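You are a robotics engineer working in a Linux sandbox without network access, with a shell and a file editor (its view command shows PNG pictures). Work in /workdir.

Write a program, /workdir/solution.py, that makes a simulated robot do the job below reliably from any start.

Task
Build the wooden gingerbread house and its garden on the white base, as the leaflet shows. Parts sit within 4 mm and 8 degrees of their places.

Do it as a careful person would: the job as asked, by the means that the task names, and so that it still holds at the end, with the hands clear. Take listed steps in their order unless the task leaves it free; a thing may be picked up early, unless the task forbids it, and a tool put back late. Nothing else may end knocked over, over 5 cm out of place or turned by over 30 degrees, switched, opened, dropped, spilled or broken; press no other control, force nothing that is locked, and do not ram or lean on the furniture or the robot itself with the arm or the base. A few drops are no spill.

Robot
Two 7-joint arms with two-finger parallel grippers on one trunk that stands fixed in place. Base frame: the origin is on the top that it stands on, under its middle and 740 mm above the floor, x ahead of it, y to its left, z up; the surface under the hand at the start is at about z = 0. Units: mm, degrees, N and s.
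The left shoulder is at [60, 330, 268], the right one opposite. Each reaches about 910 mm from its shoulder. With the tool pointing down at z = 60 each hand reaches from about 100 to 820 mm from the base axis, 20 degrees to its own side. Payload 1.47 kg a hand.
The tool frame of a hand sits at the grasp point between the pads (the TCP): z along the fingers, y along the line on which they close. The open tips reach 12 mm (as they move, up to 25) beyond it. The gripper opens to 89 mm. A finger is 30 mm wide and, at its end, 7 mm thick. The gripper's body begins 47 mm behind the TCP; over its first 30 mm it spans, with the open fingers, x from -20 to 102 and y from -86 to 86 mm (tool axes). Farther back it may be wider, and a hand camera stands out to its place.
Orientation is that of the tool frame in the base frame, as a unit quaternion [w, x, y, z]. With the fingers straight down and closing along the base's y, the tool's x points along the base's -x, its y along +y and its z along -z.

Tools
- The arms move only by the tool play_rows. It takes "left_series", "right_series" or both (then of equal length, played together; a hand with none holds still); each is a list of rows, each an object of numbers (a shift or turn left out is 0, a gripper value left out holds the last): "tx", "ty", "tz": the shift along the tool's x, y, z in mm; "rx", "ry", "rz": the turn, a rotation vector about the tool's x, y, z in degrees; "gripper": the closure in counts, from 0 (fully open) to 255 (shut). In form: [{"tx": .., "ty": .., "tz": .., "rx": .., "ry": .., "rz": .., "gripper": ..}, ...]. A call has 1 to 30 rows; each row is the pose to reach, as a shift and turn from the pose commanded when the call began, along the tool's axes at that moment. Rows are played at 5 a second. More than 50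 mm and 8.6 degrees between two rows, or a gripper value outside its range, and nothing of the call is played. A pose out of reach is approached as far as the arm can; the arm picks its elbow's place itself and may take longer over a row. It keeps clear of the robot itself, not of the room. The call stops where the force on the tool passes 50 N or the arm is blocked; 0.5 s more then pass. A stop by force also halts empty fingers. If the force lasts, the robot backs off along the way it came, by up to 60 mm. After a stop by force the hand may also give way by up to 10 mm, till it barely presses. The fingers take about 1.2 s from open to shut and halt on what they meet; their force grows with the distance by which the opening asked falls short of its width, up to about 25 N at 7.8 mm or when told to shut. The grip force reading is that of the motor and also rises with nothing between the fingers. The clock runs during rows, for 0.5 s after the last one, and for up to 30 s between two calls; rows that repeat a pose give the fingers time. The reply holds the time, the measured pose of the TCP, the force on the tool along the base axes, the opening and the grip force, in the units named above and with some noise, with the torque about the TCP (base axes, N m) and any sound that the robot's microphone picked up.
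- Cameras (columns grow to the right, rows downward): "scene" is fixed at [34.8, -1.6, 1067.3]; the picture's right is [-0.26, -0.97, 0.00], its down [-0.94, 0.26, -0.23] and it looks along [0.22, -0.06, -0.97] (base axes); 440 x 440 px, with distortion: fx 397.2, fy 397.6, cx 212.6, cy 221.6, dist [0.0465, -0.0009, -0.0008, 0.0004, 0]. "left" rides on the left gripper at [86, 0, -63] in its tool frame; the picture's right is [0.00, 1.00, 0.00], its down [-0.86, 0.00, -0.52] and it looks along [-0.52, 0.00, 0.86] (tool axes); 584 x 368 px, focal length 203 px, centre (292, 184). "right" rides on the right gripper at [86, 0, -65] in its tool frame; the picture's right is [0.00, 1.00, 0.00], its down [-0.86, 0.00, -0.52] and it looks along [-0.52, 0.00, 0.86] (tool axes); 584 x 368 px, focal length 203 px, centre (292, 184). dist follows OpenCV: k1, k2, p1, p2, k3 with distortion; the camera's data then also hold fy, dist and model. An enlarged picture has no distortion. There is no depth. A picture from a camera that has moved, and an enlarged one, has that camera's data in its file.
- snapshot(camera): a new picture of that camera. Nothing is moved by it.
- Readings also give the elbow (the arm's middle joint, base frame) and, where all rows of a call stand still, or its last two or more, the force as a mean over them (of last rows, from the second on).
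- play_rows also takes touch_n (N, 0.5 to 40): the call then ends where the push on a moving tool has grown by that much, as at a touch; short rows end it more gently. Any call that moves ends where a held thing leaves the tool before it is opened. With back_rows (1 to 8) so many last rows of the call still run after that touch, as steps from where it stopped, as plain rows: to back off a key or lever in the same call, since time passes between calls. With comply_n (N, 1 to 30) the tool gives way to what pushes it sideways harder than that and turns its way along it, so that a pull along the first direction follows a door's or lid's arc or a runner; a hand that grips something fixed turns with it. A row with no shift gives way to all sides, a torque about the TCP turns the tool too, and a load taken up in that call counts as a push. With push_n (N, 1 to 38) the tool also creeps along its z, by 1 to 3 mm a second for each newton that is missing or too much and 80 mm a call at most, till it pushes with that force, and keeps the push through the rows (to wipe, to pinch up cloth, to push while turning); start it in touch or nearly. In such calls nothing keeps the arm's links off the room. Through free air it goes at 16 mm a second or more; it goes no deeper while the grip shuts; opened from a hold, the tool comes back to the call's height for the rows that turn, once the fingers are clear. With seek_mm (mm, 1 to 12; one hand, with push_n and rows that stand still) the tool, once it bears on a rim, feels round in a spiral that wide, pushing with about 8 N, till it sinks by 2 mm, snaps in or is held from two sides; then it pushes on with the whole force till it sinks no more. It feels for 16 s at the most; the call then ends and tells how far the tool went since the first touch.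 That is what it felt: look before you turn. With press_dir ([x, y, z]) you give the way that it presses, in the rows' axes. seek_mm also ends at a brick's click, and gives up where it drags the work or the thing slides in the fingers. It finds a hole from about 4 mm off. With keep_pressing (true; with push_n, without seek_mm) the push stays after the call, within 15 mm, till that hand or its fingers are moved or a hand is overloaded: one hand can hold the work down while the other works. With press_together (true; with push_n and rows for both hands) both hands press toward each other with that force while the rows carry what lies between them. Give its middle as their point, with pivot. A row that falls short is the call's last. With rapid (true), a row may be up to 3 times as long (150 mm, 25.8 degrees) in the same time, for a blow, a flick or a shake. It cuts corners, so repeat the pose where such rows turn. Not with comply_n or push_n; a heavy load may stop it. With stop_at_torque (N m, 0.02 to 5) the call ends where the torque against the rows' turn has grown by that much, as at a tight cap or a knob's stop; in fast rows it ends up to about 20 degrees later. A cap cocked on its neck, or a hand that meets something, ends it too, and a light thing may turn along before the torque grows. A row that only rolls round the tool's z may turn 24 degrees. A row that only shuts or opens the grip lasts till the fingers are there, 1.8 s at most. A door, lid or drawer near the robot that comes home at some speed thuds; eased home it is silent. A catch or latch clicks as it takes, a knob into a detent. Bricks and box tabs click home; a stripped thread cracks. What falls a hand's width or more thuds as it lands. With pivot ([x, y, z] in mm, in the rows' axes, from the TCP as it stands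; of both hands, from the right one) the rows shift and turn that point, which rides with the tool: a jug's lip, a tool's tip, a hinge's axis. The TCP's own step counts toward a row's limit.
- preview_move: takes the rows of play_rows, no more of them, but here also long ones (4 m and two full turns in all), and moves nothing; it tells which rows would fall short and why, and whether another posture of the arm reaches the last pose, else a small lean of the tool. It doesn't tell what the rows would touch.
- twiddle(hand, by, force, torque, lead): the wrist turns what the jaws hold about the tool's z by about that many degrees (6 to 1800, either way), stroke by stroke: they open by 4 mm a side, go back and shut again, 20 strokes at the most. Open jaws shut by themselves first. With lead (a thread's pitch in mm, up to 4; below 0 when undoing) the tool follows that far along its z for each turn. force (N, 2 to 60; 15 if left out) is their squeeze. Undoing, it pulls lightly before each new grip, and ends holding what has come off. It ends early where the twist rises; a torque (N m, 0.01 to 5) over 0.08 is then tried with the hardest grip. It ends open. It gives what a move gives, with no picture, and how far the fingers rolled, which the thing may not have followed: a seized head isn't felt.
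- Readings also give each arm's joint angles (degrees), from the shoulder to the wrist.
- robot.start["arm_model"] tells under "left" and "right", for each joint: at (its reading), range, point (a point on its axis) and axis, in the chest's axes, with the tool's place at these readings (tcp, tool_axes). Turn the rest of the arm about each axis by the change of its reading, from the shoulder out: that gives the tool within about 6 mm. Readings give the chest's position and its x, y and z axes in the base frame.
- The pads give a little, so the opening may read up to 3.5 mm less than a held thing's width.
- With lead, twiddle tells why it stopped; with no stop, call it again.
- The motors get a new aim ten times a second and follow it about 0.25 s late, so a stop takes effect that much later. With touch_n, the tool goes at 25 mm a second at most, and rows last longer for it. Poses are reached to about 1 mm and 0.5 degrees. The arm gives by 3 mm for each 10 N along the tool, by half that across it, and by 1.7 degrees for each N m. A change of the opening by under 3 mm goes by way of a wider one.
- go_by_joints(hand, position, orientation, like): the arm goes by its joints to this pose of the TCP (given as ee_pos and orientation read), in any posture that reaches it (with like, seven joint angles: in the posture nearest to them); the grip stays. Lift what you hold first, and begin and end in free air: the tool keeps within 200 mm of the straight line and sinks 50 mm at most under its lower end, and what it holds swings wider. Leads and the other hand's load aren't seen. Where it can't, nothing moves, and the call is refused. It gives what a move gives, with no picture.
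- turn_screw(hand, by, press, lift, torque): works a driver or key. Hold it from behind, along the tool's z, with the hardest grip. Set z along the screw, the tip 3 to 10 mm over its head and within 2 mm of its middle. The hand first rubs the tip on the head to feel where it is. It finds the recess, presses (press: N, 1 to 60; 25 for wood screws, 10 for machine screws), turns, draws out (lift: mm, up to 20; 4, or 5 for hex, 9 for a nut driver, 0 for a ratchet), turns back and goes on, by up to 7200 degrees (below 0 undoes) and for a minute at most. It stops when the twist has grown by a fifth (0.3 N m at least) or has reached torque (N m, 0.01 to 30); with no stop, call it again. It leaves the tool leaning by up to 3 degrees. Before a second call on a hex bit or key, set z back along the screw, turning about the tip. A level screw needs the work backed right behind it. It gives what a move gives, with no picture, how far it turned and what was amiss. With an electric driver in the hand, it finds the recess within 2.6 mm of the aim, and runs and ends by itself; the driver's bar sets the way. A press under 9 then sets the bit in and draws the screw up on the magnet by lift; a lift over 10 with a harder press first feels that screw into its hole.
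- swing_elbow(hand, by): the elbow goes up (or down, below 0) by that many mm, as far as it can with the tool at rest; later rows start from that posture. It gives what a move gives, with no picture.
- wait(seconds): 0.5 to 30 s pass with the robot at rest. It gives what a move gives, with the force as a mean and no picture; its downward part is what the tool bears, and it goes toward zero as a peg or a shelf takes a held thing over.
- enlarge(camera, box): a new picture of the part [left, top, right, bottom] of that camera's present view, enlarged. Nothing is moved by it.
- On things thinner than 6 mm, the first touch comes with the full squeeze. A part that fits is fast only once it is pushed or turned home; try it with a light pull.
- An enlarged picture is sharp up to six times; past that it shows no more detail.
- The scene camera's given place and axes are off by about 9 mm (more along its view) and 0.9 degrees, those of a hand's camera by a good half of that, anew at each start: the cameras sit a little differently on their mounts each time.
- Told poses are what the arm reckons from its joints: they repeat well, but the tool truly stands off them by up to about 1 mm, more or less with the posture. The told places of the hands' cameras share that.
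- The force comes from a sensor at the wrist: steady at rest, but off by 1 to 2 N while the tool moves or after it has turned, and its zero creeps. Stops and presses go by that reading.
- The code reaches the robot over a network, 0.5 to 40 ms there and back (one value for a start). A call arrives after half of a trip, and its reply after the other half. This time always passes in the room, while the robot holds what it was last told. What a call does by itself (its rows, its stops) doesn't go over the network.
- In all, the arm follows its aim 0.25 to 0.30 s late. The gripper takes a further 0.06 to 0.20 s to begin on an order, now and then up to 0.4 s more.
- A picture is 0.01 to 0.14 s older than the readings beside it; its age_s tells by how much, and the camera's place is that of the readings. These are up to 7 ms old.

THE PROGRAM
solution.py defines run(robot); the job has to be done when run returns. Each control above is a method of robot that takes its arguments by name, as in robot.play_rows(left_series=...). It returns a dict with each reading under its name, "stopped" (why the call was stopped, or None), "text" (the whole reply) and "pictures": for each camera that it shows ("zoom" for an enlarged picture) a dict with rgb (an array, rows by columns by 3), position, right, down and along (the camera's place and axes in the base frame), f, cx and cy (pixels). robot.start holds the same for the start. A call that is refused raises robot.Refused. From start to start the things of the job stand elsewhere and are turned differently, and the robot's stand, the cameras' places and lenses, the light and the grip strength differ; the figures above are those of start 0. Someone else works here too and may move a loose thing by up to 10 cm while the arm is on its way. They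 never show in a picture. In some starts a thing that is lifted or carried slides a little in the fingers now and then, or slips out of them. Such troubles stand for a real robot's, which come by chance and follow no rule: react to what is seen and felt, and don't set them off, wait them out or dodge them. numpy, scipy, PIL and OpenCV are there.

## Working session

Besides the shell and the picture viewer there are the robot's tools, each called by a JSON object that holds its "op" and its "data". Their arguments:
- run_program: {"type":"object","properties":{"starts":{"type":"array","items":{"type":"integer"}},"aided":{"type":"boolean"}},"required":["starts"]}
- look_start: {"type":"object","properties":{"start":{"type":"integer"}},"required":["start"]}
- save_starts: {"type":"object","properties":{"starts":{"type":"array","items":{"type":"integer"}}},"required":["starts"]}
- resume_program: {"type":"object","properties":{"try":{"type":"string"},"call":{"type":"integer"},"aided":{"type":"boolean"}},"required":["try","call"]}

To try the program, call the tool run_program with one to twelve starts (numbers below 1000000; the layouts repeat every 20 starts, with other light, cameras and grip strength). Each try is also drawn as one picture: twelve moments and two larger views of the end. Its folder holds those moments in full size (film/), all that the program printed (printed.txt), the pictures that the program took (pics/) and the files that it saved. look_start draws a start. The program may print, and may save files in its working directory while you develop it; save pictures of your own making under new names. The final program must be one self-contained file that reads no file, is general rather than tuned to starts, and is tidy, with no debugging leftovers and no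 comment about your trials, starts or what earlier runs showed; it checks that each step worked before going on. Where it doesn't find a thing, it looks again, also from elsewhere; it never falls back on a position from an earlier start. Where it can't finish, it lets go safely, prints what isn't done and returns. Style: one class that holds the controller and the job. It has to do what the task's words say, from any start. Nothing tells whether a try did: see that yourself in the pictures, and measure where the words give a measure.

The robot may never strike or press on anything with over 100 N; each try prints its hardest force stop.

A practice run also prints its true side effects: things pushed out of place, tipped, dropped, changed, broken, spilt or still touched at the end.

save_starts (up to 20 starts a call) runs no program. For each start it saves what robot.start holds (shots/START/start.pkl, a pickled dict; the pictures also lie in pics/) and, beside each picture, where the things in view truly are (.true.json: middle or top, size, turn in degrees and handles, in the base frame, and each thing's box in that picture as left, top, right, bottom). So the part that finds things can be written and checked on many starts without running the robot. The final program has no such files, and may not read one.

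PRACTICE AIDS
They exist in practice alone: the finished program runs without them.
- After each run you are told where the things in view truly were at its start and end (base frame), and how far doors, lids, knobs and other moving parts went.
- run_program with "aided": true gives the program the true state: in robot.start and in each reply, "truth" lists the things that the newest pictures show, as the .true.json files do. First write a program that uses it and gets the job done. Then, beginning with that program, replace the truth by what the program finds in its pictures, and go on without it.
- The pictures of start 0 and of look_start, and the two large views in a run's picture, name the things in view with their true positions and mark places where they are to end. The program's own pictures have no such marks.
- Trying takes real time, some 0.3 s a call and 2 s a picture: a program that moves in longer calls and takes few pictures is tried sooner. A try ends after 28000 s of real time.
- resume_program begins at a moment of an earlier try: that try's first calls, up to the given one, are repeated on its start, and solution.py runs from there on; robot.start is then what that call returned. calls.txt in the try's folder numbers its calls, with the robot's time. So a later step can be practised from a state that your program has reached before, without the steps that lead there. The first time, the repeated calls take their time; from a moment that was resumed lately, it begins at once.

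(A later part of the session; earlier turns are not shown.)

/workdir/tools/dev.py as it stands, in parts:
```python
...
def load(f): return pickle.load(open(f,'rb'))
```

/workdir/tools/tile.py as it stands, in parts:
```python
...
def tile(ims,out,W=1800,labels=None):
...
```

```bash
cd /workdir && cat src/30_vision.py src/40_arm.py
```

```text
# ---------------------------------------------------------------- vision

def camera_pose(picture):
    pose = shift(*picture["position"])
    pose[:3, :3] = Rotation.from_matrix(np.array([picture["right"], picture["down"], picture["along"]]).T).as_matrix()
    return pose


def project(view, points):
    """Pixel coordinates and depths of points in a view."""
    local = carry(inverse(view.pose), points)
    return view.centre + view.focal * local[..., :2] / np.maximum(local[..., 2:], 1), local[..., 2]


def pixels_at(image, places):
    if not places.size:
        return np.zeros(places.shape[:-1] + (3,), np.float32)
    places = places.astype(np.float32)
    sampled = cv2.remap(image, places.reshape(len(places), -1, 2), None, cv2.INTER_LINEAR, borderMode=cv2.BORDER_REPLICATE)
    return sampled.reshape(places.shape[:-1] + (3,))


def likeness(colours, paints):
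    """How well (0 to 1) colours agree with paints."""
    if not colours.size:
        return np.zeros(colours.shape[:-1])
    hsv = cv2.cvtColor(np.ascontiguousarray(colours, np.float32).reshape(1, -1, 3), cv2.COLOR_RGB2HSV)
    hue, saturation, value = np.moveaxis(hsv.reshape(colours.shape), -1, 0)
    middle, tolerance, least, most = np.moveaxis(PAINTS[paints], -1, 0)
    off = abs((hue - middle + 180) % 360 - 180) - tolerance
    return (np.clip(1 - off / 5, 0, 1) * np.clip(1 - np.maximum(least - saturation, saturation - most) / .12, 0, 1)
            * np.clip(value / np.where(least < 0, 45, 10) - .6, 0, 1))


def in_sight(view, points, shapes):
    """Which points lie in the picture and aren't hidden by the robot or by these shapes."""
    places, depth = project(view, points)
    seen = (depth > 25) & (places > 3).all(1) & (places < view.size - 4).all(1)
    if not seen.any():
        return seen
    eye = view.pose[:3, 3]
    rays, distance = unit(points[seen] - eye), length(points[seen] - eye)
    ahead = rays @ (view.balls[:, :3] - eye).T
    hidden = ((ahead > 0) & (ahead < distance[:, None])
              & (length(view.balls[:, :3] - eye) ** 2 - ahead ** 2 < view.balls[:, 3] ** 2)).any(1)
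    triangles, facing = (np.concatenate([shape[key] for shape in [view.robot, *shapes]]) for key in ("triangles", "facing"))
    corners, corner_depth = project(view, triangles)
    overlaps = (corners.max(1) > places[seen].min(0)).all(1) & (corners.min(1) < places[seen].max(0)).all(1)
    chosen = (np.sum((triangles[:, 0] - eye) * facing, 1) < -1e-3) & (overlaps | (corner_depth.min(1) < 1))
    spans = triangles[chosen] - eye
    volume = np.linalg.det(spans)
    spans, volume = spans[abs(volume) > 1e-2], volume[abs(volume) > 1e-2]
    shares = (rays * (distance[:, None] - .8) + 1e-3).astype(np.float32) @ np.linalg.inv(spans).T.astype(np.float32)
    crossed = (shares[0] >= 0) & (shares[1] >= 0) & (shares[2] >= 0) & (shares[0] + shares[1] + shares[2] > 1)
    seen[seen] = ~hidden & (crossed @ -np.sign(volume).astype(np.float32) < .5)
    return seen


def edges_toward(shape, toward):
    """The edge points that show from these directions, and which of their two faces look that way."""
    front = np.einsum("nsk,nk->ns", shape["sides"], np.broadcast_to(toward, shape["edge"].shape)) > 0
    steep = np.sum(shape["sides"][:, 0] * unit(toward), -1) > .25
    shown = np.choose(shape["sort"], [front[:, 0] != front[:, 1], front.any(1), front.all(1), steep])
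    return np.flatnonzero(shown), front


def edges_in(view, shape, others, about):
    """The visible edge points of a placed shape: pixels, outward normals, and their motion for a nudge about a pose."""
    index, front = edges_toward(shape, view.pose[:3, 3] - shape["edge"])
    index = index[in_sight(view, shape["edge"][index], [shape, *others])]
    points, front, side = shape["edge"][index], front[index], np.where(front[index, 0], 0, 1)
    places, depth = project(view, points)
    tangent = project(view, points + shape["along"][index] * (.1 - .2 * side)[:, None])[0] - places
    normal = unit(tangent[:, ::-1] * [-1, 1])
    scale = view.focal / depth
    lever = np.c_[normal, -np.sum(normal * (places - view.centre), 1) / view.focal] * scale[:, None]
    lever = lever @ view.pose[:3, :3].T @ about[:3, :3]
    piped = shape["sort"][index] == ICING
    return SimpleNamespace(
        places=places + normal * (piped * np.maximum(.85 * scale, 1.1))[:, None], normal=normal, scale=scale, piped=piped,
        motion=np.c_[lever, np.radians(np.cross(carry(inverse(about), points), lever))], rim=~front.all(1),
        weight=np.minimum(length(tangent) / (.06 * scale), 1), inner=shape["side_paints"][index, side],
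        outer=shape["side_paints"][index, 1 - side])


def edge_candidates(view, edges, reach, count=6):
    """For each edge point, the offsets along its normal of the likeliest edges in the picture, and their quality."""
    offsets = np.arange(-reach - 3, reach + 4)
    line = edges.places[:, None] + edges.normal[:, None] * offsets[:, None]
    beside = edges.normal[:, None, ::-1] * [-1, 1]
    one, other = pixels_at(view.image, line + beside), pixels_at(view.image, line - beside)
    colours = (one + other) / 2 * view.balance
    change = colours[:, 2:] - colours[:, :-2]
    contrast = (length(change) - .7 * length(one - other)[:, 1:-1]) / (length(colours[:, 1:-1]) + 40)
    before, here, after = contrast[:, 1:-3], contrast[:, 2:-2], contrast[:, 3:-1]
    inside, outside = likeness(colours[:, 1:-5], edges.inner[:, None]), likeness(colours[:, 5:-1], edges.outer[:, None])
    agreement = np.where(edges.rim[:, None], (.25 + .75 * inside) * (1 - .25 * outside), .15 + .55 * inside * outside)
    agreement = np.where(edges.piped[:, None], np.clip(-change[:, 2:-2, 2] / 18, 0, 1), agreement)
    quality = agreement * here ** 2 / (here ** 2 + .04 ** 2) * ((here > before) & (here >= after) & (here > .012))
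    exact = offsets[3:-3] + (after - before) / np.maximum(2 * (2 * here - before - after), 1e-6)
    best = np.argsort(-quality * (1 - .2 * abs(offsets[3:-3]) / reach), 1)[:, :count]
    return np.take_along_axis(np.clip(exact, -999, 999), best, 1), np.take_along_axis(quality, best, 1)


def fit_shape(shape, pose, views, others, spread, about, starts=24):
    """Fits a shape to the views' edges. The pose is known within `spread` (six numbers, in the frame `about`).

    Returns the pose, the share of the outline and skin that the pictures confirm, and the doubt that remains.
    """
    spread, total = np.asarray(spread, float), np.zeros(6)
    result = SimpleNamespace(pose=pose, score=0.0, points=0, doubt=spread)
    random = np.random.default_rng(0)
    for share, tries in ((1, starts), (.35, starts // 3), (.08, 0)):
        placed, rows = moved(shape, result.pose), []
        for view in views:
            edges = edges_in(view, placed, others, about)
            if len(edges.places) > 3:
                reach = int(np.clip(2 * share * np.percentile(length(edges.motion * spread), 90), 4, 80))
                rows.append((edges.motion, edges.scale, edges.weight, edges.rim | edges.piped,
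                             *edge_candidates(view, edges, reach)))
        if not rows:
            return result
        motion, scale, weight, bold, offsets, quality = (np.concatenate(part).astype(np.float32) for part in zip(*rows))
        sharpest = np.hypot(.55, .13 * scale)
        trust = weight / (3 * sharpest) ** 2
        products = (motion[:, :, None] * motion[:, None]).reshape(-1, 36)
        guesses = np.vstack([np.zeros(6), random.normal(size=(tries, 6)) * spread * share * .8])
        for blur in (.4, .28, .2, .14, .1, .06, .03, 0, 0, 0):
            width = np.hypot(sharpest, blur * share * length(motion * spread)).astype(np.float32)
            miss = (offsets - (guesses.astype(np.float32) @ motion.T)[..., None]) / width[:, None]
            match = quality * np.exp(-.5 * np.minimum(miss ** 2, 60))
            target, match = offsets[np.arange(len(offsets)), match.argmax(2)], match.max(2)
            normal = ((match * trust) @ products).reshape(-1, 6, 6) + np.diag(spread ** -2.0)
            pull = (match * trust * target) @ motion - total / spread ** 2
            guesses = np.linalg.solve(normal, pull[..., None])[..., 0]
        best = np.argmax(match @ weight / weight.sum() - .004 * np.sum(((guesses + total) / spread) ** 2, 1))
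        total = total + guesses[best]
        result.pose = about @ nudge(guesses[best]) @ inverse(about) @ result.pose
        about = about @ nudge(guesses[best])
    result.outline = float(np.average(np.minimum(match[best] / .5, 1), weights=weight * (.25 + bold) + 1e-9))
    result.skin = skin_agreement(moved(shape, result.pose), views, others)
    result.score = result.outline * (.4 + .6 * min(result.skin / .8, 1))
    result.points, result.doubt = len(weight), np.sqrt(np.diag(np.linalg.inv(normal[best])))
    return result


def skin_agreement(shape, views, others):
    """How well the visible skin of a placed shape has its paint's colour."""
    values = [np.ones(1) / 2]
    for view in views:
        index = np.flatnonzero(np.sum(unit(view.pose[:3, 3] - shape["skin"]) * shape["outward"], 1) > .2)
        index = index[::len(index) // 300 + 1]
        index = index[in_sight(view, shape["skin"][index], [shape, *others])]
        colours = pixels_at(view.image, project(view, shape["skin"][index])[0]) * view.balance
        values.append(likeness(colours, shape["paint"][index]))
    return float(np.concatenate(values).mean())


# ---------------------------------------------------------------- the robot's geometry

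HANDS = ("left", "right")
OTHER = {"left": "right", "right": "left"}
MIRROR = {"left": np.array([1., -1, 1]), "right": np.ones(3)}  # the left arm mirrors the right one
SHOULDER = np.array([60., -330, 268])
UPPER_ARM, FOREARM, WRIST = np.array([52.5, 0, 293]), np.array([77.5, 0, -342.5]), np.array([76., 0, -247])
DOWN = turn("x", 180)  # fingers down, camera ahead
# Balls that cover an arm: the joint that they follow, their middle from there, their radius.
BALLS = np.array([(0, 0, 0, -240, 66), (0, 0, 0, -160, 55), (0, 0, 0, -80, 55), (0, 0, 0, 0, 58), (1, 0, 75, 0, 58),
                  (1, 0, 75, 90, 56), (1, 0, 25, 150, 55), (2, 10, -10, 220, 55), (3, 0, 0, 0, 56), (3, 0, -70, 0, 56),
                  (3, 50, -65, -50, 55), (3, 77, -20, -105, 52), (3, 77, 0, -170, 50), (4, 0, -10, 115, 46),
                  (4, 0, -45, 60, 45), (4, 0, -50, 0, 50), (5, 10, 0, 0, 50), (5, 76, 0, 10, 50), (5, 76, 0, -55, 44),
                  (6, 0, 0, -120, 58), (6, 0, 40, -65, 45), (6, 0, -40, -65, 45), (6, 88, 0, -82, 30),
                  (6, 0, 30, -8, 32), (6, 0, -30, -8, 32)], float)
RADII, ON_TOOL = BALLS[:, 4], BALLS[:, 0] == 6
MAST = np.array([(20, 0, 50, 70), (20, 0, 120, 70)] + [(0, 0, z, 42) for z in range(180, 800, 50)], float)
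PAD_HALF_WIDTH = 16.0


def turns(axis, angles):
    """Rotation matrices about y or z for an array of angles in radians."""
    a, b = (2, 0) if axis == "y" else (0, 1)
    matrices = np.tile(np.eye(3), (len(angles), 1, 1))
    matrices[:, a, a] = matrices[:, b, b] = np.cos(angles)
    matrices[:, b, a] = np.sin(angles)
    matrices[:, a, b] = -matrices[:, b, a]
    return matrices


def arm_at(hand, postures):
    """The tool's poses and the middles of the arm's balls for rows of joint angles."""
    angles = np.radians((np.atleast_2d(postures) - [0, 0, 0, 180, 0, 0, 0]) * [1, 1, 1, 1, -1, 1, -1])
    axes, origin, balls = np.eye(3), np.tile(SHOULDER, (len(angles), 1)), []
    for joint, axis in enumerate("zyzyzyz"):
        axes = axes @ turns(axis, angles[:, joint]) @ (DOWN[:3, :3] if joint == 6 else np.eye(3))
        balls.append(origin[:, None] + BALLS[BALLS[:, 0] == joint, 1:4] @ axes.transpose(0, 2, 1))
        origin = origin + axes @ {2: UPPER_ARM, 3: FOREARM, 5: WRIST}.get(joint, np.zeros(3))
    poses = np.tile(np.eye(4), (len(angles), 1, 1))
    poses[:, :3, :3], poses[:, :3, 3] = axes * np.outer(MIRROR[hand], MIRROR[hand]), origin * MIRROR[hand]
    return poses, np.concatenate(balls, 1) * MIRROR[hand]


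def postures_for(hand, pose, step=2.0):
    """Rows of joint angles that put the tool at this pose, for a sweep of the last joint."""
    def pitch(vectors):
        return np.arctan2(vectors[..., 0], vectors[..., 2])

    last = np.radians(np.arange(-174, 175, step))
    axes = pose[:3, :3] * np.outer(MIRROR[hand], MIRROR[hand]) @ DOWN[:3, :3] @ turns("z", last)
    wrist = pose[:3, 3] * MIRROR[hand] - SHOULDER - axes @ WRIST
    bend = (length(wrist) ** 2 - UPPER_ARM @ UPPER_ARM - FOREARM @ FOREARM) / (2 * length(UPPER_ARM) * length(FOREARM))
    elbow = pitch(UPPER_ARM) - pitch(FOREARM) + np.arccos(np.clip(bend, -1, 1))
    in_forearm, in_hand = turns("y", -elbow) @ UPPER_ARM + FOREARM, np.einsum("nij,ni->nj", axes, wrist)
    reached = (abs(bend) < 1) & (abs(in_hand[:, 1]) < abs(in_forearm[:, 0]))
    twist = np.arcsin(np.clip(in_hand[:, 1] / in_forearm[:, 0], -1, 1))
    found = []
    for roll in (twist, np.pi - twist):
        nod = pitch(np.einsum("nij,nj->ni", turns("z", roll), in_forearm)) - pitch(in_hand)
        upper = axes @ turns("y", -nod) @ turns("z", roll) @ turns("y", -elbow)
        for way in (1, -1):
            found.append(np.c_[np.arctan2(way * upper[:, 1, 2], way * upper[:, 0, 2]),
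                               way * np.arccos(np.clip(upper[:, 2, 2], -1, 1)),
                               np.arctan2(way * upper[:, 2, 1], -way * upper[:, 2, 0]), elbow, roll, nod, last][reached])
    return (np.degrees(np.vstack(found)) + 180) % 360 - 180 + [0, 0, 0, 180, 0, 0, 0]


def gap_between(balls, radii, others, other_radii):
    """The least gap between each row of balls and other balls."""
    return (length(balls[..., :, None, :] - others[..., None, :, :]) - radii[:, None] - other_radii).min((-1, -2))


def tip_reach(opening):
    """How far the finger tips stand beyond the TCP; they swing on 55 mm links."""
    return float(np.sqrt(55 ** 2 - (opening / 2 - 8.9) ** 2) - 29.4)


def gripper_boxes(opening):
    """Boxes (middle, half size) that cover the hand, in the tool's frame: the pads first, the camera last."""
    half, tip = opening / 2, tip_reach(opening)
    finger = [(-PAD_HALF_WIDTH, PAD_HALF_WIDTH, half, half + 7, tip - 39, tip),
              (-8.5, 8.5, half + 7, half + 13.5, tip - 40, tip - 9), (-14, 14, half + 1, half + 17, tip - 52, tip - 39),
              (-14, 14, min(half + 4, 26), half + 20, -47, tip - 52), (-10, 10, half + 15, half + 30, -60, tip - 47),
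              (-9, 9, half + 30, 54 + .75 * half, -85, tip - 56)]
    limits = [(x0, x1, *sorted((way * y0, way * y1)), z0, z1) for x0, x1, y0, y1, z0, z1 in finger for way in (1, -1)]
    limits += [(-26, 26, -53, 53, -80, -45), (-38, 38, -53, 53, -210, -80), (-57, -30, -18, 18, -122, -75),
               (30, 90, -9, 9, -130, -85), (70, 110, -21, 21, -102, -52)]
    limits = np.array(limits, float).reshape(-1, 3, 2)
    return limits.mean(2), (limits[..., 1] - limits[..., 0]) / 2


CORNERS = np.array(list(itertools.product((-1, 1), repeat=3)), float)
CUBE = prism(rectangle(0, 0, 2, 2), -1, 1, WHITE, spacing=.5)


def gripper_gap(pose, opening, points):
    """The least gap between the hand at this pose and these points or the table."""
    middles, halves = gripper_boxes(opening)
    gap = carry(pose, middles[:, None] + halves[:, None] * CORNERS)[..., 2].min()
    local = carry(inverse(pose), points)
    local = local[((local > (middles - halves).min(0) - 15) & (local < (middles + halves).max(0) + 15)).all(1)]
    return float((abs(local[:, None] - middles) - halves).max(2).min(initial=min(gap, 15)))
```

```bash
cd /workdir && cat src/50_control.py tools/collect.py tools/dev.py tools/tile.py
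```

```text
class GingerbreadBuilder:
    """Drives the two arms and their cameras, and builds the house. A step that fails raises RuntimeError."""

    def __init__(self, robot):
        self.robot = robot
        self.reading, self.tool = {}, {}
        self.note(robot.start)
        self.aim = dict(self.tool)
        self.limits = np.array(robot.start["arm_model"]["right"]["range"])
        self.mount = {hand: inverse(self.tool[hand]) @ camera_pose(robot.start["pictures"][hand]) for hand in HANDS}
        self.mount_error = {hand: np.eye(4) for hand in HANDS}
        self.balance = {hand: np.array([.93, 1, 1.08], np.float32) for hand in HANDS}
        self.held = dict.fromkeys(HANDS)
        self.things = []
        self.base = None
        self.table_end = None
        self.at_rest = True

    # ------------------------------------------------------------ readings

    def note(self, reply):
        self.reading.update(reply)
        for hand in HANDS:
            self.tool[hand] = shift(*reply[hand + "_ee_pos"])
            self.tool[hand][:3, :3] = Rotation.from_quat(np.roll(reply[hand + "_orientation"], -1)).as_matrix()
        return reply["stopped"]

    def posture(self, hand):
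        return np.array(self.reading[hand + "_joint angles"], float)

    def opening(self, hand):
        return float(np.clip(self.reading[hand + "_width"], 0, 89))

    def rest(self):
        if not self.at_rest:
            self.note(self.robot.wait(seconds=.5))
            self.at_rest = True

    def picture(self, hand, points=None, box=None):
        """A view from a hand's camera, enlarged to show these points or this box of pixels."""
        self.rest()
        whole = self.robot.start["pictures"][hand]
        size = np.array(whole["rgb"].shape[1::-1])
        if points is not None:
            expected = SimpleNamespace(pose=self.tool[hand] @ self.mount[hand] @ self.mount_error[hand],
                                       focal=whole["f"], centre=size / 2)
            places = np.clip(project(expected, points)[0], 0, size)
            half = size / 2 * np.clip((np.ptp(places, axis=0) / size).max() + .04, 1 / 6, 1)
            middle = np.clip((places.min(0) + places.max(0)) / 2, half, size - half)
            box = np.r_[middle - half, middle + half].round(2).tolist()
        if box is None:
            return self.view_of(hand, self.robot.snapshot(camera=hand)["pictures"][hand])
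        return self.view_of(hand, self.robot.enlarge(camera=hand, box=box)["pictures"]["zoom"])

    def view_of(self, hand, picture):
        told = camera_pose(picture)
        self.tool[hand] = told @ inverse(self.mount[hand])
        boxes = [(self.tool[each], middle, half + .8) for each in HANDS
                 for middle, half in list(zip(*gripper_boxes(self.opening(each))))[:-2 if each == hand else None]]
        balls = [np.c_[arm_at(each, self.posture(each))[1][0], RADII][~ON_TOOL] for each in HANDS]
        return SimpleNamespace(
            hand=hand, told=told, pose=told @ self.mount_error[hand], focal=picture["f"], balance=self.balance[hand],
            centre=np.array([picture["cx"], picture["cy"]]) - .5, size=np.array(picture["rgb"].shape[1::-1]),
            image=cv2.GaussianBlur(np.asarray(picture["rgb"], np.float32), (0, 0), .7), balls=np.vstack(balls + [MAST]),
            robot=joined(*[moved(dict(triangles=CUBE["triangles"] * half + middle, facing=CUBE["facing"]), pose)
                           for pose, middle, half in boxes]))

    # ------------------------------------------------------------ straight moves

    def play(self, hand, poses, **options):
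        """Moves the tool through these poses. Returns why it was stopped, or None."""
        begin, stopped = inverse(self.aim[hand]), None
        rows = [dict(zip(("tx", "ty", "tz", "rx", "ry", "rz"), steps(begin @ pose).tolist())) for pose in poses[:30]]
        stopped = self.note(self.robot.play_rows(**{hand + "_series": rows}, **options))
        self.at_rest = False
        if not stopped:
            self.aim[hand] = poses[len(rows) - 1]
        elif "row's line" in stopped:
            way = unit(poses[-1][:3, 3] - self.aim[hand][:3, 3])
            self.aim[hand] = shift(*way * (way @ (self.tool[hand] - poses[-1])[:3, 3])) @ poses[-1]
        if "measured one" in (stopped or "") or length((self.aim[hand] - self.tool[hand])[:3, 3]) > 8:
            self.rest()
            self.aim[hand] = self.tool[hand]
            stopped = stopped or "the arm fell short"
        return stopped if stopped or len(poses) <= 30 else self.play(hand, poses[30:], **options)

    def move(self, hand, goal, pace=25.0, **options):
        """Moves in a straight line, by at most `pace` mm a row."""
        way = steps(inverse(self.aim[hand]) @ goal)
        count = int(max(length(way[:3]) / pace, length(way[3:]) / 8)) + 1
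        return self.play(hand, [self.aim[hand] @ nudge(way * (k + 1) / count) for k in range(count)], **options)

    def grip(self, hand, opening):
        """Sets the fingers to an opening in mm; 0 shuts them with full force."""
        counts = round(float(np.interp(opening, (0, 8, 88.7), (255, 231, 0))))
        self.note(self.robot.play_rows(**{hand + "_series": [{"gripper": counts}] * 2}))

    # ------------------------------------------------------------ postures and long moves

    def standing(self, *without):
        """The known things that no hand holds."""
        left_out = [*without, *self.held.values()]
        return [thing for thing in self.things if thing.pose is not None and not any(thing is each for each in left_out)]

    def cloud(self, *without):
        return np.vstack([[(0, 0, 0)]] + [carry(thing.pose, CLOUDS[thing.kind]) for thing in self.standing(*without)])

    def room_gap(self, balls):
        """For rows of an arm's balls, the least gap to the room's side wall, the mast and the arm itself."""
        return np.min([self.table_end - (balls[..., 1] + RADII).max(1), gap_between(balls, RADII, MAST[:, :3], MAST[:, 3]),
                       gap_between(balls[:, -12:], RADII[-12:], balls[:, :7], RADII[:7]) + 10], 0)

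    def rate_postures(self, hand, pose, tree):
        """The postures that reach a pose safely, and how awkward each is."""
        postures = postures_for(hand, pose)
        slack = np.minimum(postures - self.limits[:, 0], self.limits[:, 1] - postures).min(1, initial=99)
        chosen = (slack > 2) & (abs(postures[:, [0, 2, 4]]) < [150, 105, 125]).all(1) & (postures[:, 3] > 36)
        if not chosen.any():
            return postures[chosen], slack[chosen]
        postures, balls = postures[chosen], arm_at(hand, postures[chosen])[1]
        wrist = tree.query(balls[:, -12:-6], distance_upper_bound=100)[0] - RADII[-12:-6]
        gap = np.minimum(self.room_gap(balls), wrist.min(1))
        cost = (abs(postures) @ [0, 0, .3, 0, .2, 0, .05] + 3 * np.maximum(12 - slack[chosen], 0) + 2 * np.maximum(45 - gap, 0)
                + np.maximum(65 - postures[:, 3], 0) + 2 * np.clip(22 - postures[:, 5], 0, 30))
        return postures[gap > 12], cost[gap > 12]

    def choose_posture(self, hand, poses, tree, start=None):
        """The cost and the posture at the first of some poses, from which straight moves reach the others."""
        postures, cost = self.rate_postures(hand, poses[0], tree)
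        for pose in poses[1:]:
            later, later_cost = self.rate_postures(hand, pose, tree) if len(postures) else (postures, cost)
            change = length((postures[:, None] - later) * [.6, 1, .6, 1, 1, 1, 1])
            cost = cost + np.where(change < 60, later_cost + 2 * np.maximum(change - 25, 0), np.inf).min(1, initial=np.inf)
        change = abs(postures - (self.posture(hand) if start is None else start))
        cost = cost + .08 * change.max(1, initial=0) + .04 * change.sum(1)
        return (cost.min(), postures[cost.argmin()]) if np.isfinite(cost).any() else (np.inf, None)

    def way_is_free(self, hand, start, end, tree):
        """Whether the way by the joints keeps clear of everything, or at least as clear as its ends are."""
        poses, balls = arm_at(hand, np.linspace(start, end, int(abs(end - start).max() / 4) + 6))
        points, radii = balls[:, 8:], RADII[8:]
        if self.held[hand]:
            load = carry(self.held[hand].in_hand, thinned(CLOUDS[self.held[hand].kind], 20))
            points = np.hstack([points, [carry(pose, load) for pose in poses]])
            radii = np.r_[radii, np.full(len(load), 5)]
        gaps = [((tree.query(points, distance_upper_bound=120)[0] - radii).min(1), 30),
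                ((points[..., 2] - radii).min(1), 85), (self.room_gap(balls), 18),
                (gap_between(balls, RADII, arm_at(OTHER[hand], self.posture(OTHER[hand]))[1], RADII), 25)]
        return all(gap.min() >= min(wanted, gap[0] - 3, max(gap[-1] - 3, 0)) for gap, wanted in gaps)

    def raised(self, hand, posture, height, tree):
        postures, cost = self.rate_postures(hand, shift(z=height) @ arm_at(hand, posture)[0][0], tree)
        return [postures[np.argmin(cost + length(postures - posture))]] if len(postures) and height else []

    def find_way(self, hand, end):
        """Postures to go through, or None."""
        start, tree = self.posture(hand), cKDTree(self.cloud())
        middle = np.array([(start[0] + start[2] + end[0] + end[2]) / 2, -8, 0, 105, 0, 83, (start[6] + end[6]) / 2])
        for between in ([], [middle]):
            for up, down in ((0, 0), (60, 0), (0, 60), (60, 60), (130, 0), (130, 60), (60, 130), (170, 170)):
                way = [start, *self.raised(hand, start, up, tree), *between, *self.raised(hand, end, down, tree), end]
                if all(self.way_is_free(hand, a, b, tree) for a, b in zip(way, way[1:])):
                    return way[1:]
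        return None

    def follow(self, hand, way):
        for posture in way:
            pose = arm_at(hand, posture)[0][0]
            try:
                stopped = self.note(self.robot.go_by_joints(
                    hand=hand, position=pose[:3, 3].tolist(), like=posture.tolist(),
                    orientation=np.roll(Rotation.from_matrix(pose[:3, :3]).as_quat(), 1).tolist()))
            except self.robot.Refused as refusal:
                raise RuntimeError(f"the {hand} arm can't go there: {refusal}") from None
            self.at_rest = False
            self.aim[hand] = self.tool[hand] if stopped else pose
            if stopped:
                raise RuntimeError(stopped)

    def make_room(self, hand, postures):
        """Swings the other arm aside if it is in the way of these postures of this one."""
        other, balls = OTHER[hand], arm_at(hand, postures)[1]
        if gap_between(balls, RADII, arm_at(other, self.posture(other))[1], RADII).min() > 40:
            return
        spots = [np.array([swing, -15, 0, 118, 0, 77, self.posture(other)[6]]) for swing in range(10, -61, -10)]
        gaps = [min(gap_between(balls, RADII, there, RADII).min(), 70) if self.room_gap(there)[0] > 20 else -np.inf
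                for spot in spots for there in [arm_at(other, spot)[1]]]
        for index in np.argsort(np.negative(gaps), kind="stable"):
            way = self.find_way(other, spots[index]) if gaps[index] > 0 else None
            if way:
                return self.follow(other, way)

    def travel(self, hand, posture):
        self.make_room(hand, np.linspace(self.posture(hand), posture, 9)[1:])
        way = self.find_way(hand, posture)
        if not way:
            raise RuntimeError(f"no free way for the {hand} arm")
        self.follow(hand, way)


import pickle
def run(robot):
    b=GingerbreadBuilder(robot); b.table_end=495
    truth={}
    out=[]
    def add(t):
        for x in t: truth[(x['name'],tuple(x.get('centre',())))]=x
    add(robot.start['truth'])
    base=[t for t in truth.values() if t['name']=='snow base'][0]
    b.table_end=max(495,[t for t in truth.values() if t['name']=='side wall'][0]['centre'][1]+250)
    vo=b.view_of
    def view_of(hand,p):
        v=vo(hand,p); d=dict(vars(v)); d['image']=p['rgb']; d['tag']=tag; out.append(d); return v
    b.view_of=view_of
    tree=cKDTree(b.cloud())
    def go(h,pose):
        c,q=b.choose_posture(h,[pose],tree)
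        if q is None: print('none',h,pose[:3,3]); return False
        try: b.travel(h,q)
        except RuntimeError as e: print('ERR',e); return False
        print(h,q.round(),b.posture(h).round()); return True
    for h,s in (('right',-1),('left',1)):
        for y in (400,110):
            if go(h,shift(400,s*y if h=='right' else y-70,360)@DOWN):
                tag=f'{h}{y}'
                b.picture(h); b.picture(h,box=[100,0,484,242])
                add(robot.snapshot(camera=h)['truth']) if y==400 else None
        if h=='right':
            tag='base'
            for yaw in (90,):
                if go(h,shift(*base['centre'][:2],230)@turn('z',yaw)@shift(20)@DOWN):
                    b.picture(h,carry(shift(*base['centre'][:2])@turn('z',base['yaw']),HULLS['base']))
    pickle.dump((out,list(truth.values())),open('data.pkl','wb'))
import sys,glob,pickle,json,time
sys.path.insert(0,'/workdir/tools')
for f in sorted(glob.glob('/workdir/src/[0-8]*.py')): exec(compile(open(f).read(),f,'exec')) if not f.split('/')[-1].startswith(('5','6','7','8')) else None
_c=''.join(open(f).read() for f in sorted(glob.glob('/workdir/src/[5-8]*.py')))
open('/tmp/_cls.py','w').write(_c); exec(compile(_c,'/tmp/_cls.py','exec'))
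from tile import tile
from PIL import Image
np.set_printoptions(suppress=True,precision=2,linewidth=170)
def load(f): return pickle.load(open(f,'rb'))
import sys,numpy as np
from PIL import Image,ImageDraw
def tile(ims,out,W=1800,labels=None):
    ims=[Image.fromarray(i) if isinstance(i,np.ndarray) else i for i in ims]
    x=y=h=0;pos=[]
    for im in ims:
        if x+im.width>W and x>0: x=0;y+=h;h=0
        pos.append((x,y));x+=im.width;h=max(h,im.height)
    o=Image.new('RGB',(max(p[0]+i.width for p,i in zip(pos,ims)),y+h))
    for k,(p,i) in enumerate(zip(pos,ims)):
        o.paste(i,p)
        if labels: ImageDraw.Draw(o).text((p[0]+3,p[1]+3),str(labels[k]),fill=(0,255,255))
    o.save(out)
if __name__=='__main__':
    s=float(sys.argv[1]);ims=[Image.open(f).convert('RGB') for f in sys.argv[2:]]
    tile([i.resize((int(i.width*s),int(i.height*s)),Image.LANCZOS) for i in ims],'/workdir/v/a.png',labels=[f.split('/')[-1] for f in sys.argv[2:]])
```

```bash
cd /workdir && cat > /tmp/a.py <<'E'
exec(open('/workdir/tools/dev.py').read())
ims=[];lab=[]
for s in (2,14):
    views,truth=load(f'runs/008_start{s}/data.pkl')
    for v in views: ims.append(v['image']); lab.append(f"{s} {v['tag']} {v['focal']:.0f}")
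    for t in truth: print(t)
tile(ims,'v/a.png',labels=lab)
E
python3 /tmp/a.py | cut -c1-220 | head -24
```

```text
{'name': 'snow base', 'centre': [184.0, 154.0, 11.0], 'size': [250.0, 200.0, 22.0], 'yaw': 0.0, 'tilt': 0, 'foot_top_z': [0.0, 22.0]}
{'name': 'side wall', 'centre': [334.0, 458.0, 54.0], 'size': [124.0, 8.0, 88.0], 'yaw': -87.0, 'tilt': 0, 'foot_top_z': [10.0, 98.0]}
{'name': 'side wall', 'centre': [266.0, 454.0, 54.0], 'size': [124.0, 8.0, 88.0], 'yaw': -87.0, 'tilt': 0, 'foot_top_z': [10.0, 98.0]}
{'name': 'gable wall', 'centre': [470.0, 464.0, 72.0], 'size': [130.0, 8.0, 124.0], 'yaw': -87.0, 'tilt': 0, 'foot_top_z': [10.0, 135.0]}
{'name': 'gable wall', 'centre': [402.0, 461.0, 72.0], 'size': [130.0, 8.0, 124.0], 'yaw': -87.0, 'tilt': 0, 'foot_top_z': [10.0, 135.0]}
{'name': 'roof panel', 'centre': [186.0, -154.0, 19.0], 'size': [98.0, 128.0, 25.0], 'yaw': 9.0, 'tilt': 6, 'foot_top_z': [0.0, 38.0]}
{'name': 'roof panel', 'centre': [429.0, -61.0, 33.0], 'size': [98.0, 128.0, 25.0], 'yaw': -89.0, 'tilt': 0, 'foot_top_z': [20.0, 45.0]}
{'name': 'icing ridge', 'centre': [173.0, 18.0, 19.0], 'size': [36.0, 124.0, 38.0], 'yaw': -91.0, 'tilt': 0, 'foot_top_z': [0.0, 38.0]}
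{'name': 'chimney', 'centre': [390.0, -181.0, 26.0], 'size': [22.0, 22.0, 32.0], 'yaw': 39.0, 'tilt': 0, 'foot_top_z': [10.0, 42.0]}
{'name': 'toy door', 'centre': [273.0, 318.0, 42.0], 'size': [34.0, 8.0, 63.0], 'yaw': -87.0, 'tilt': 0, 'foot_top_z': [10.0, 73.0]}
{'name': 'tree base', 'centre': [409.0, 324.0, 43.0], 'size': [64.0, 8.0, 66.0], 'yaw': -87.0, 'tilt': 0, 'foot_top_z': [10.0, 76.0]}
{'name': 'tree top', 'centre': [477.0, 328.0, 51.0], 'size': [64.0, 8.0, 82.0], 'yaw': -87.0, 'tilt': 0, 'foot_top_z': [10.0, 92.0]}
{'name': 'cookie figure', 'centre': [341.0, 321.0, 50.0], 'size': [54.0, 8.0, 80.0], 'yaw': -87.0, 'tilt': 0, 'foot_top_z': [10.0, 91.0]}
{'name': 'candy post', 'centre': [348.0, -208.0, 40.0], 'size': [22.0, 22.0, 60.0], 'yaw': -19.0, 'tilt': 0, 'foot_top_z': [10.0, 70.0]}
{'name': 'candy post', 'centre': [248.0, -269.0, 30.0], 'size': [22.0, 22.0, 60.0], 'yaw': -152.0, 'tilt': 0, 'foot_top_z': [0.0, 60.0]}
{'name': 'wall board', 'centre': [371.0, 407.0, 11.0], 'size': [260.0, 280.0, 22.0], 'yaw': -87.0, 'tilt': 0, 'foot_top_z': [0.0, 22.0]}
{'name': 'roof board', 'centre': [360.0, -130.0, 11.0], 'size': [260.0, 280.0, 22.0], 'yaw': -89.0, 'tilt': 0, 'foot_top_z': [0.0, 22.0]}
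{'name': 'snow base', 'centre': [374.0, 199.0, 11.0], 'size': [250.0, 200.0, 22.0], 'yaw': -1.0, 'tilt': 0, 'foot_top_z': [0.0, 22.0]}
{'name': 'side wall', 'centre': [301.0, 540.0, 54.0], 'size': [124.0, 8.0, 88.0], 'yaw': -80.0, 'tilt': 0, 'foot_top_z': [10.0, 98.0]}
{'name': 'side wall', 'centre': [234.0, 528.0, 54.0], 'size': [124.0, 8.0, 88.0], 'yaw': -80.0, 'tilt': 0, 'foot_top_z': [10.0, 98.0]}
{'name': 'gable wall', 'centre': [434.0, 565.0, 72.0], 'size': [130.0, 8.0, 124.0], 'yaw': -80.0, 'tilt': 0, 'foot_top_z': [10.0, 135.0]}
{'name': 'gable wall', 'centre': [367.0, 552.0, 72.0], 'size': [130.0, 8.0, 124.0], 'yaw': -80.0, 'tilt': 0, 'foot_top_z': [10.0, 135.0]}
{'name': 'roof panel', 'centre': [157.0, -128.0, 18.0], 'size': [98.0, 128.0, 25.0], 'yaw': -55.0, 'tilt': 4, 'foot_top_z': [0.0, 37.0]}
{'name': 'roof panel', 'centre': [425.0, 8.0, 33.0], 'size': [98.0, 128.0, 25.0], 'yaw': -90.0, 'tilt': 0, 'foot_top_z': [20.0, 45.0]}
```

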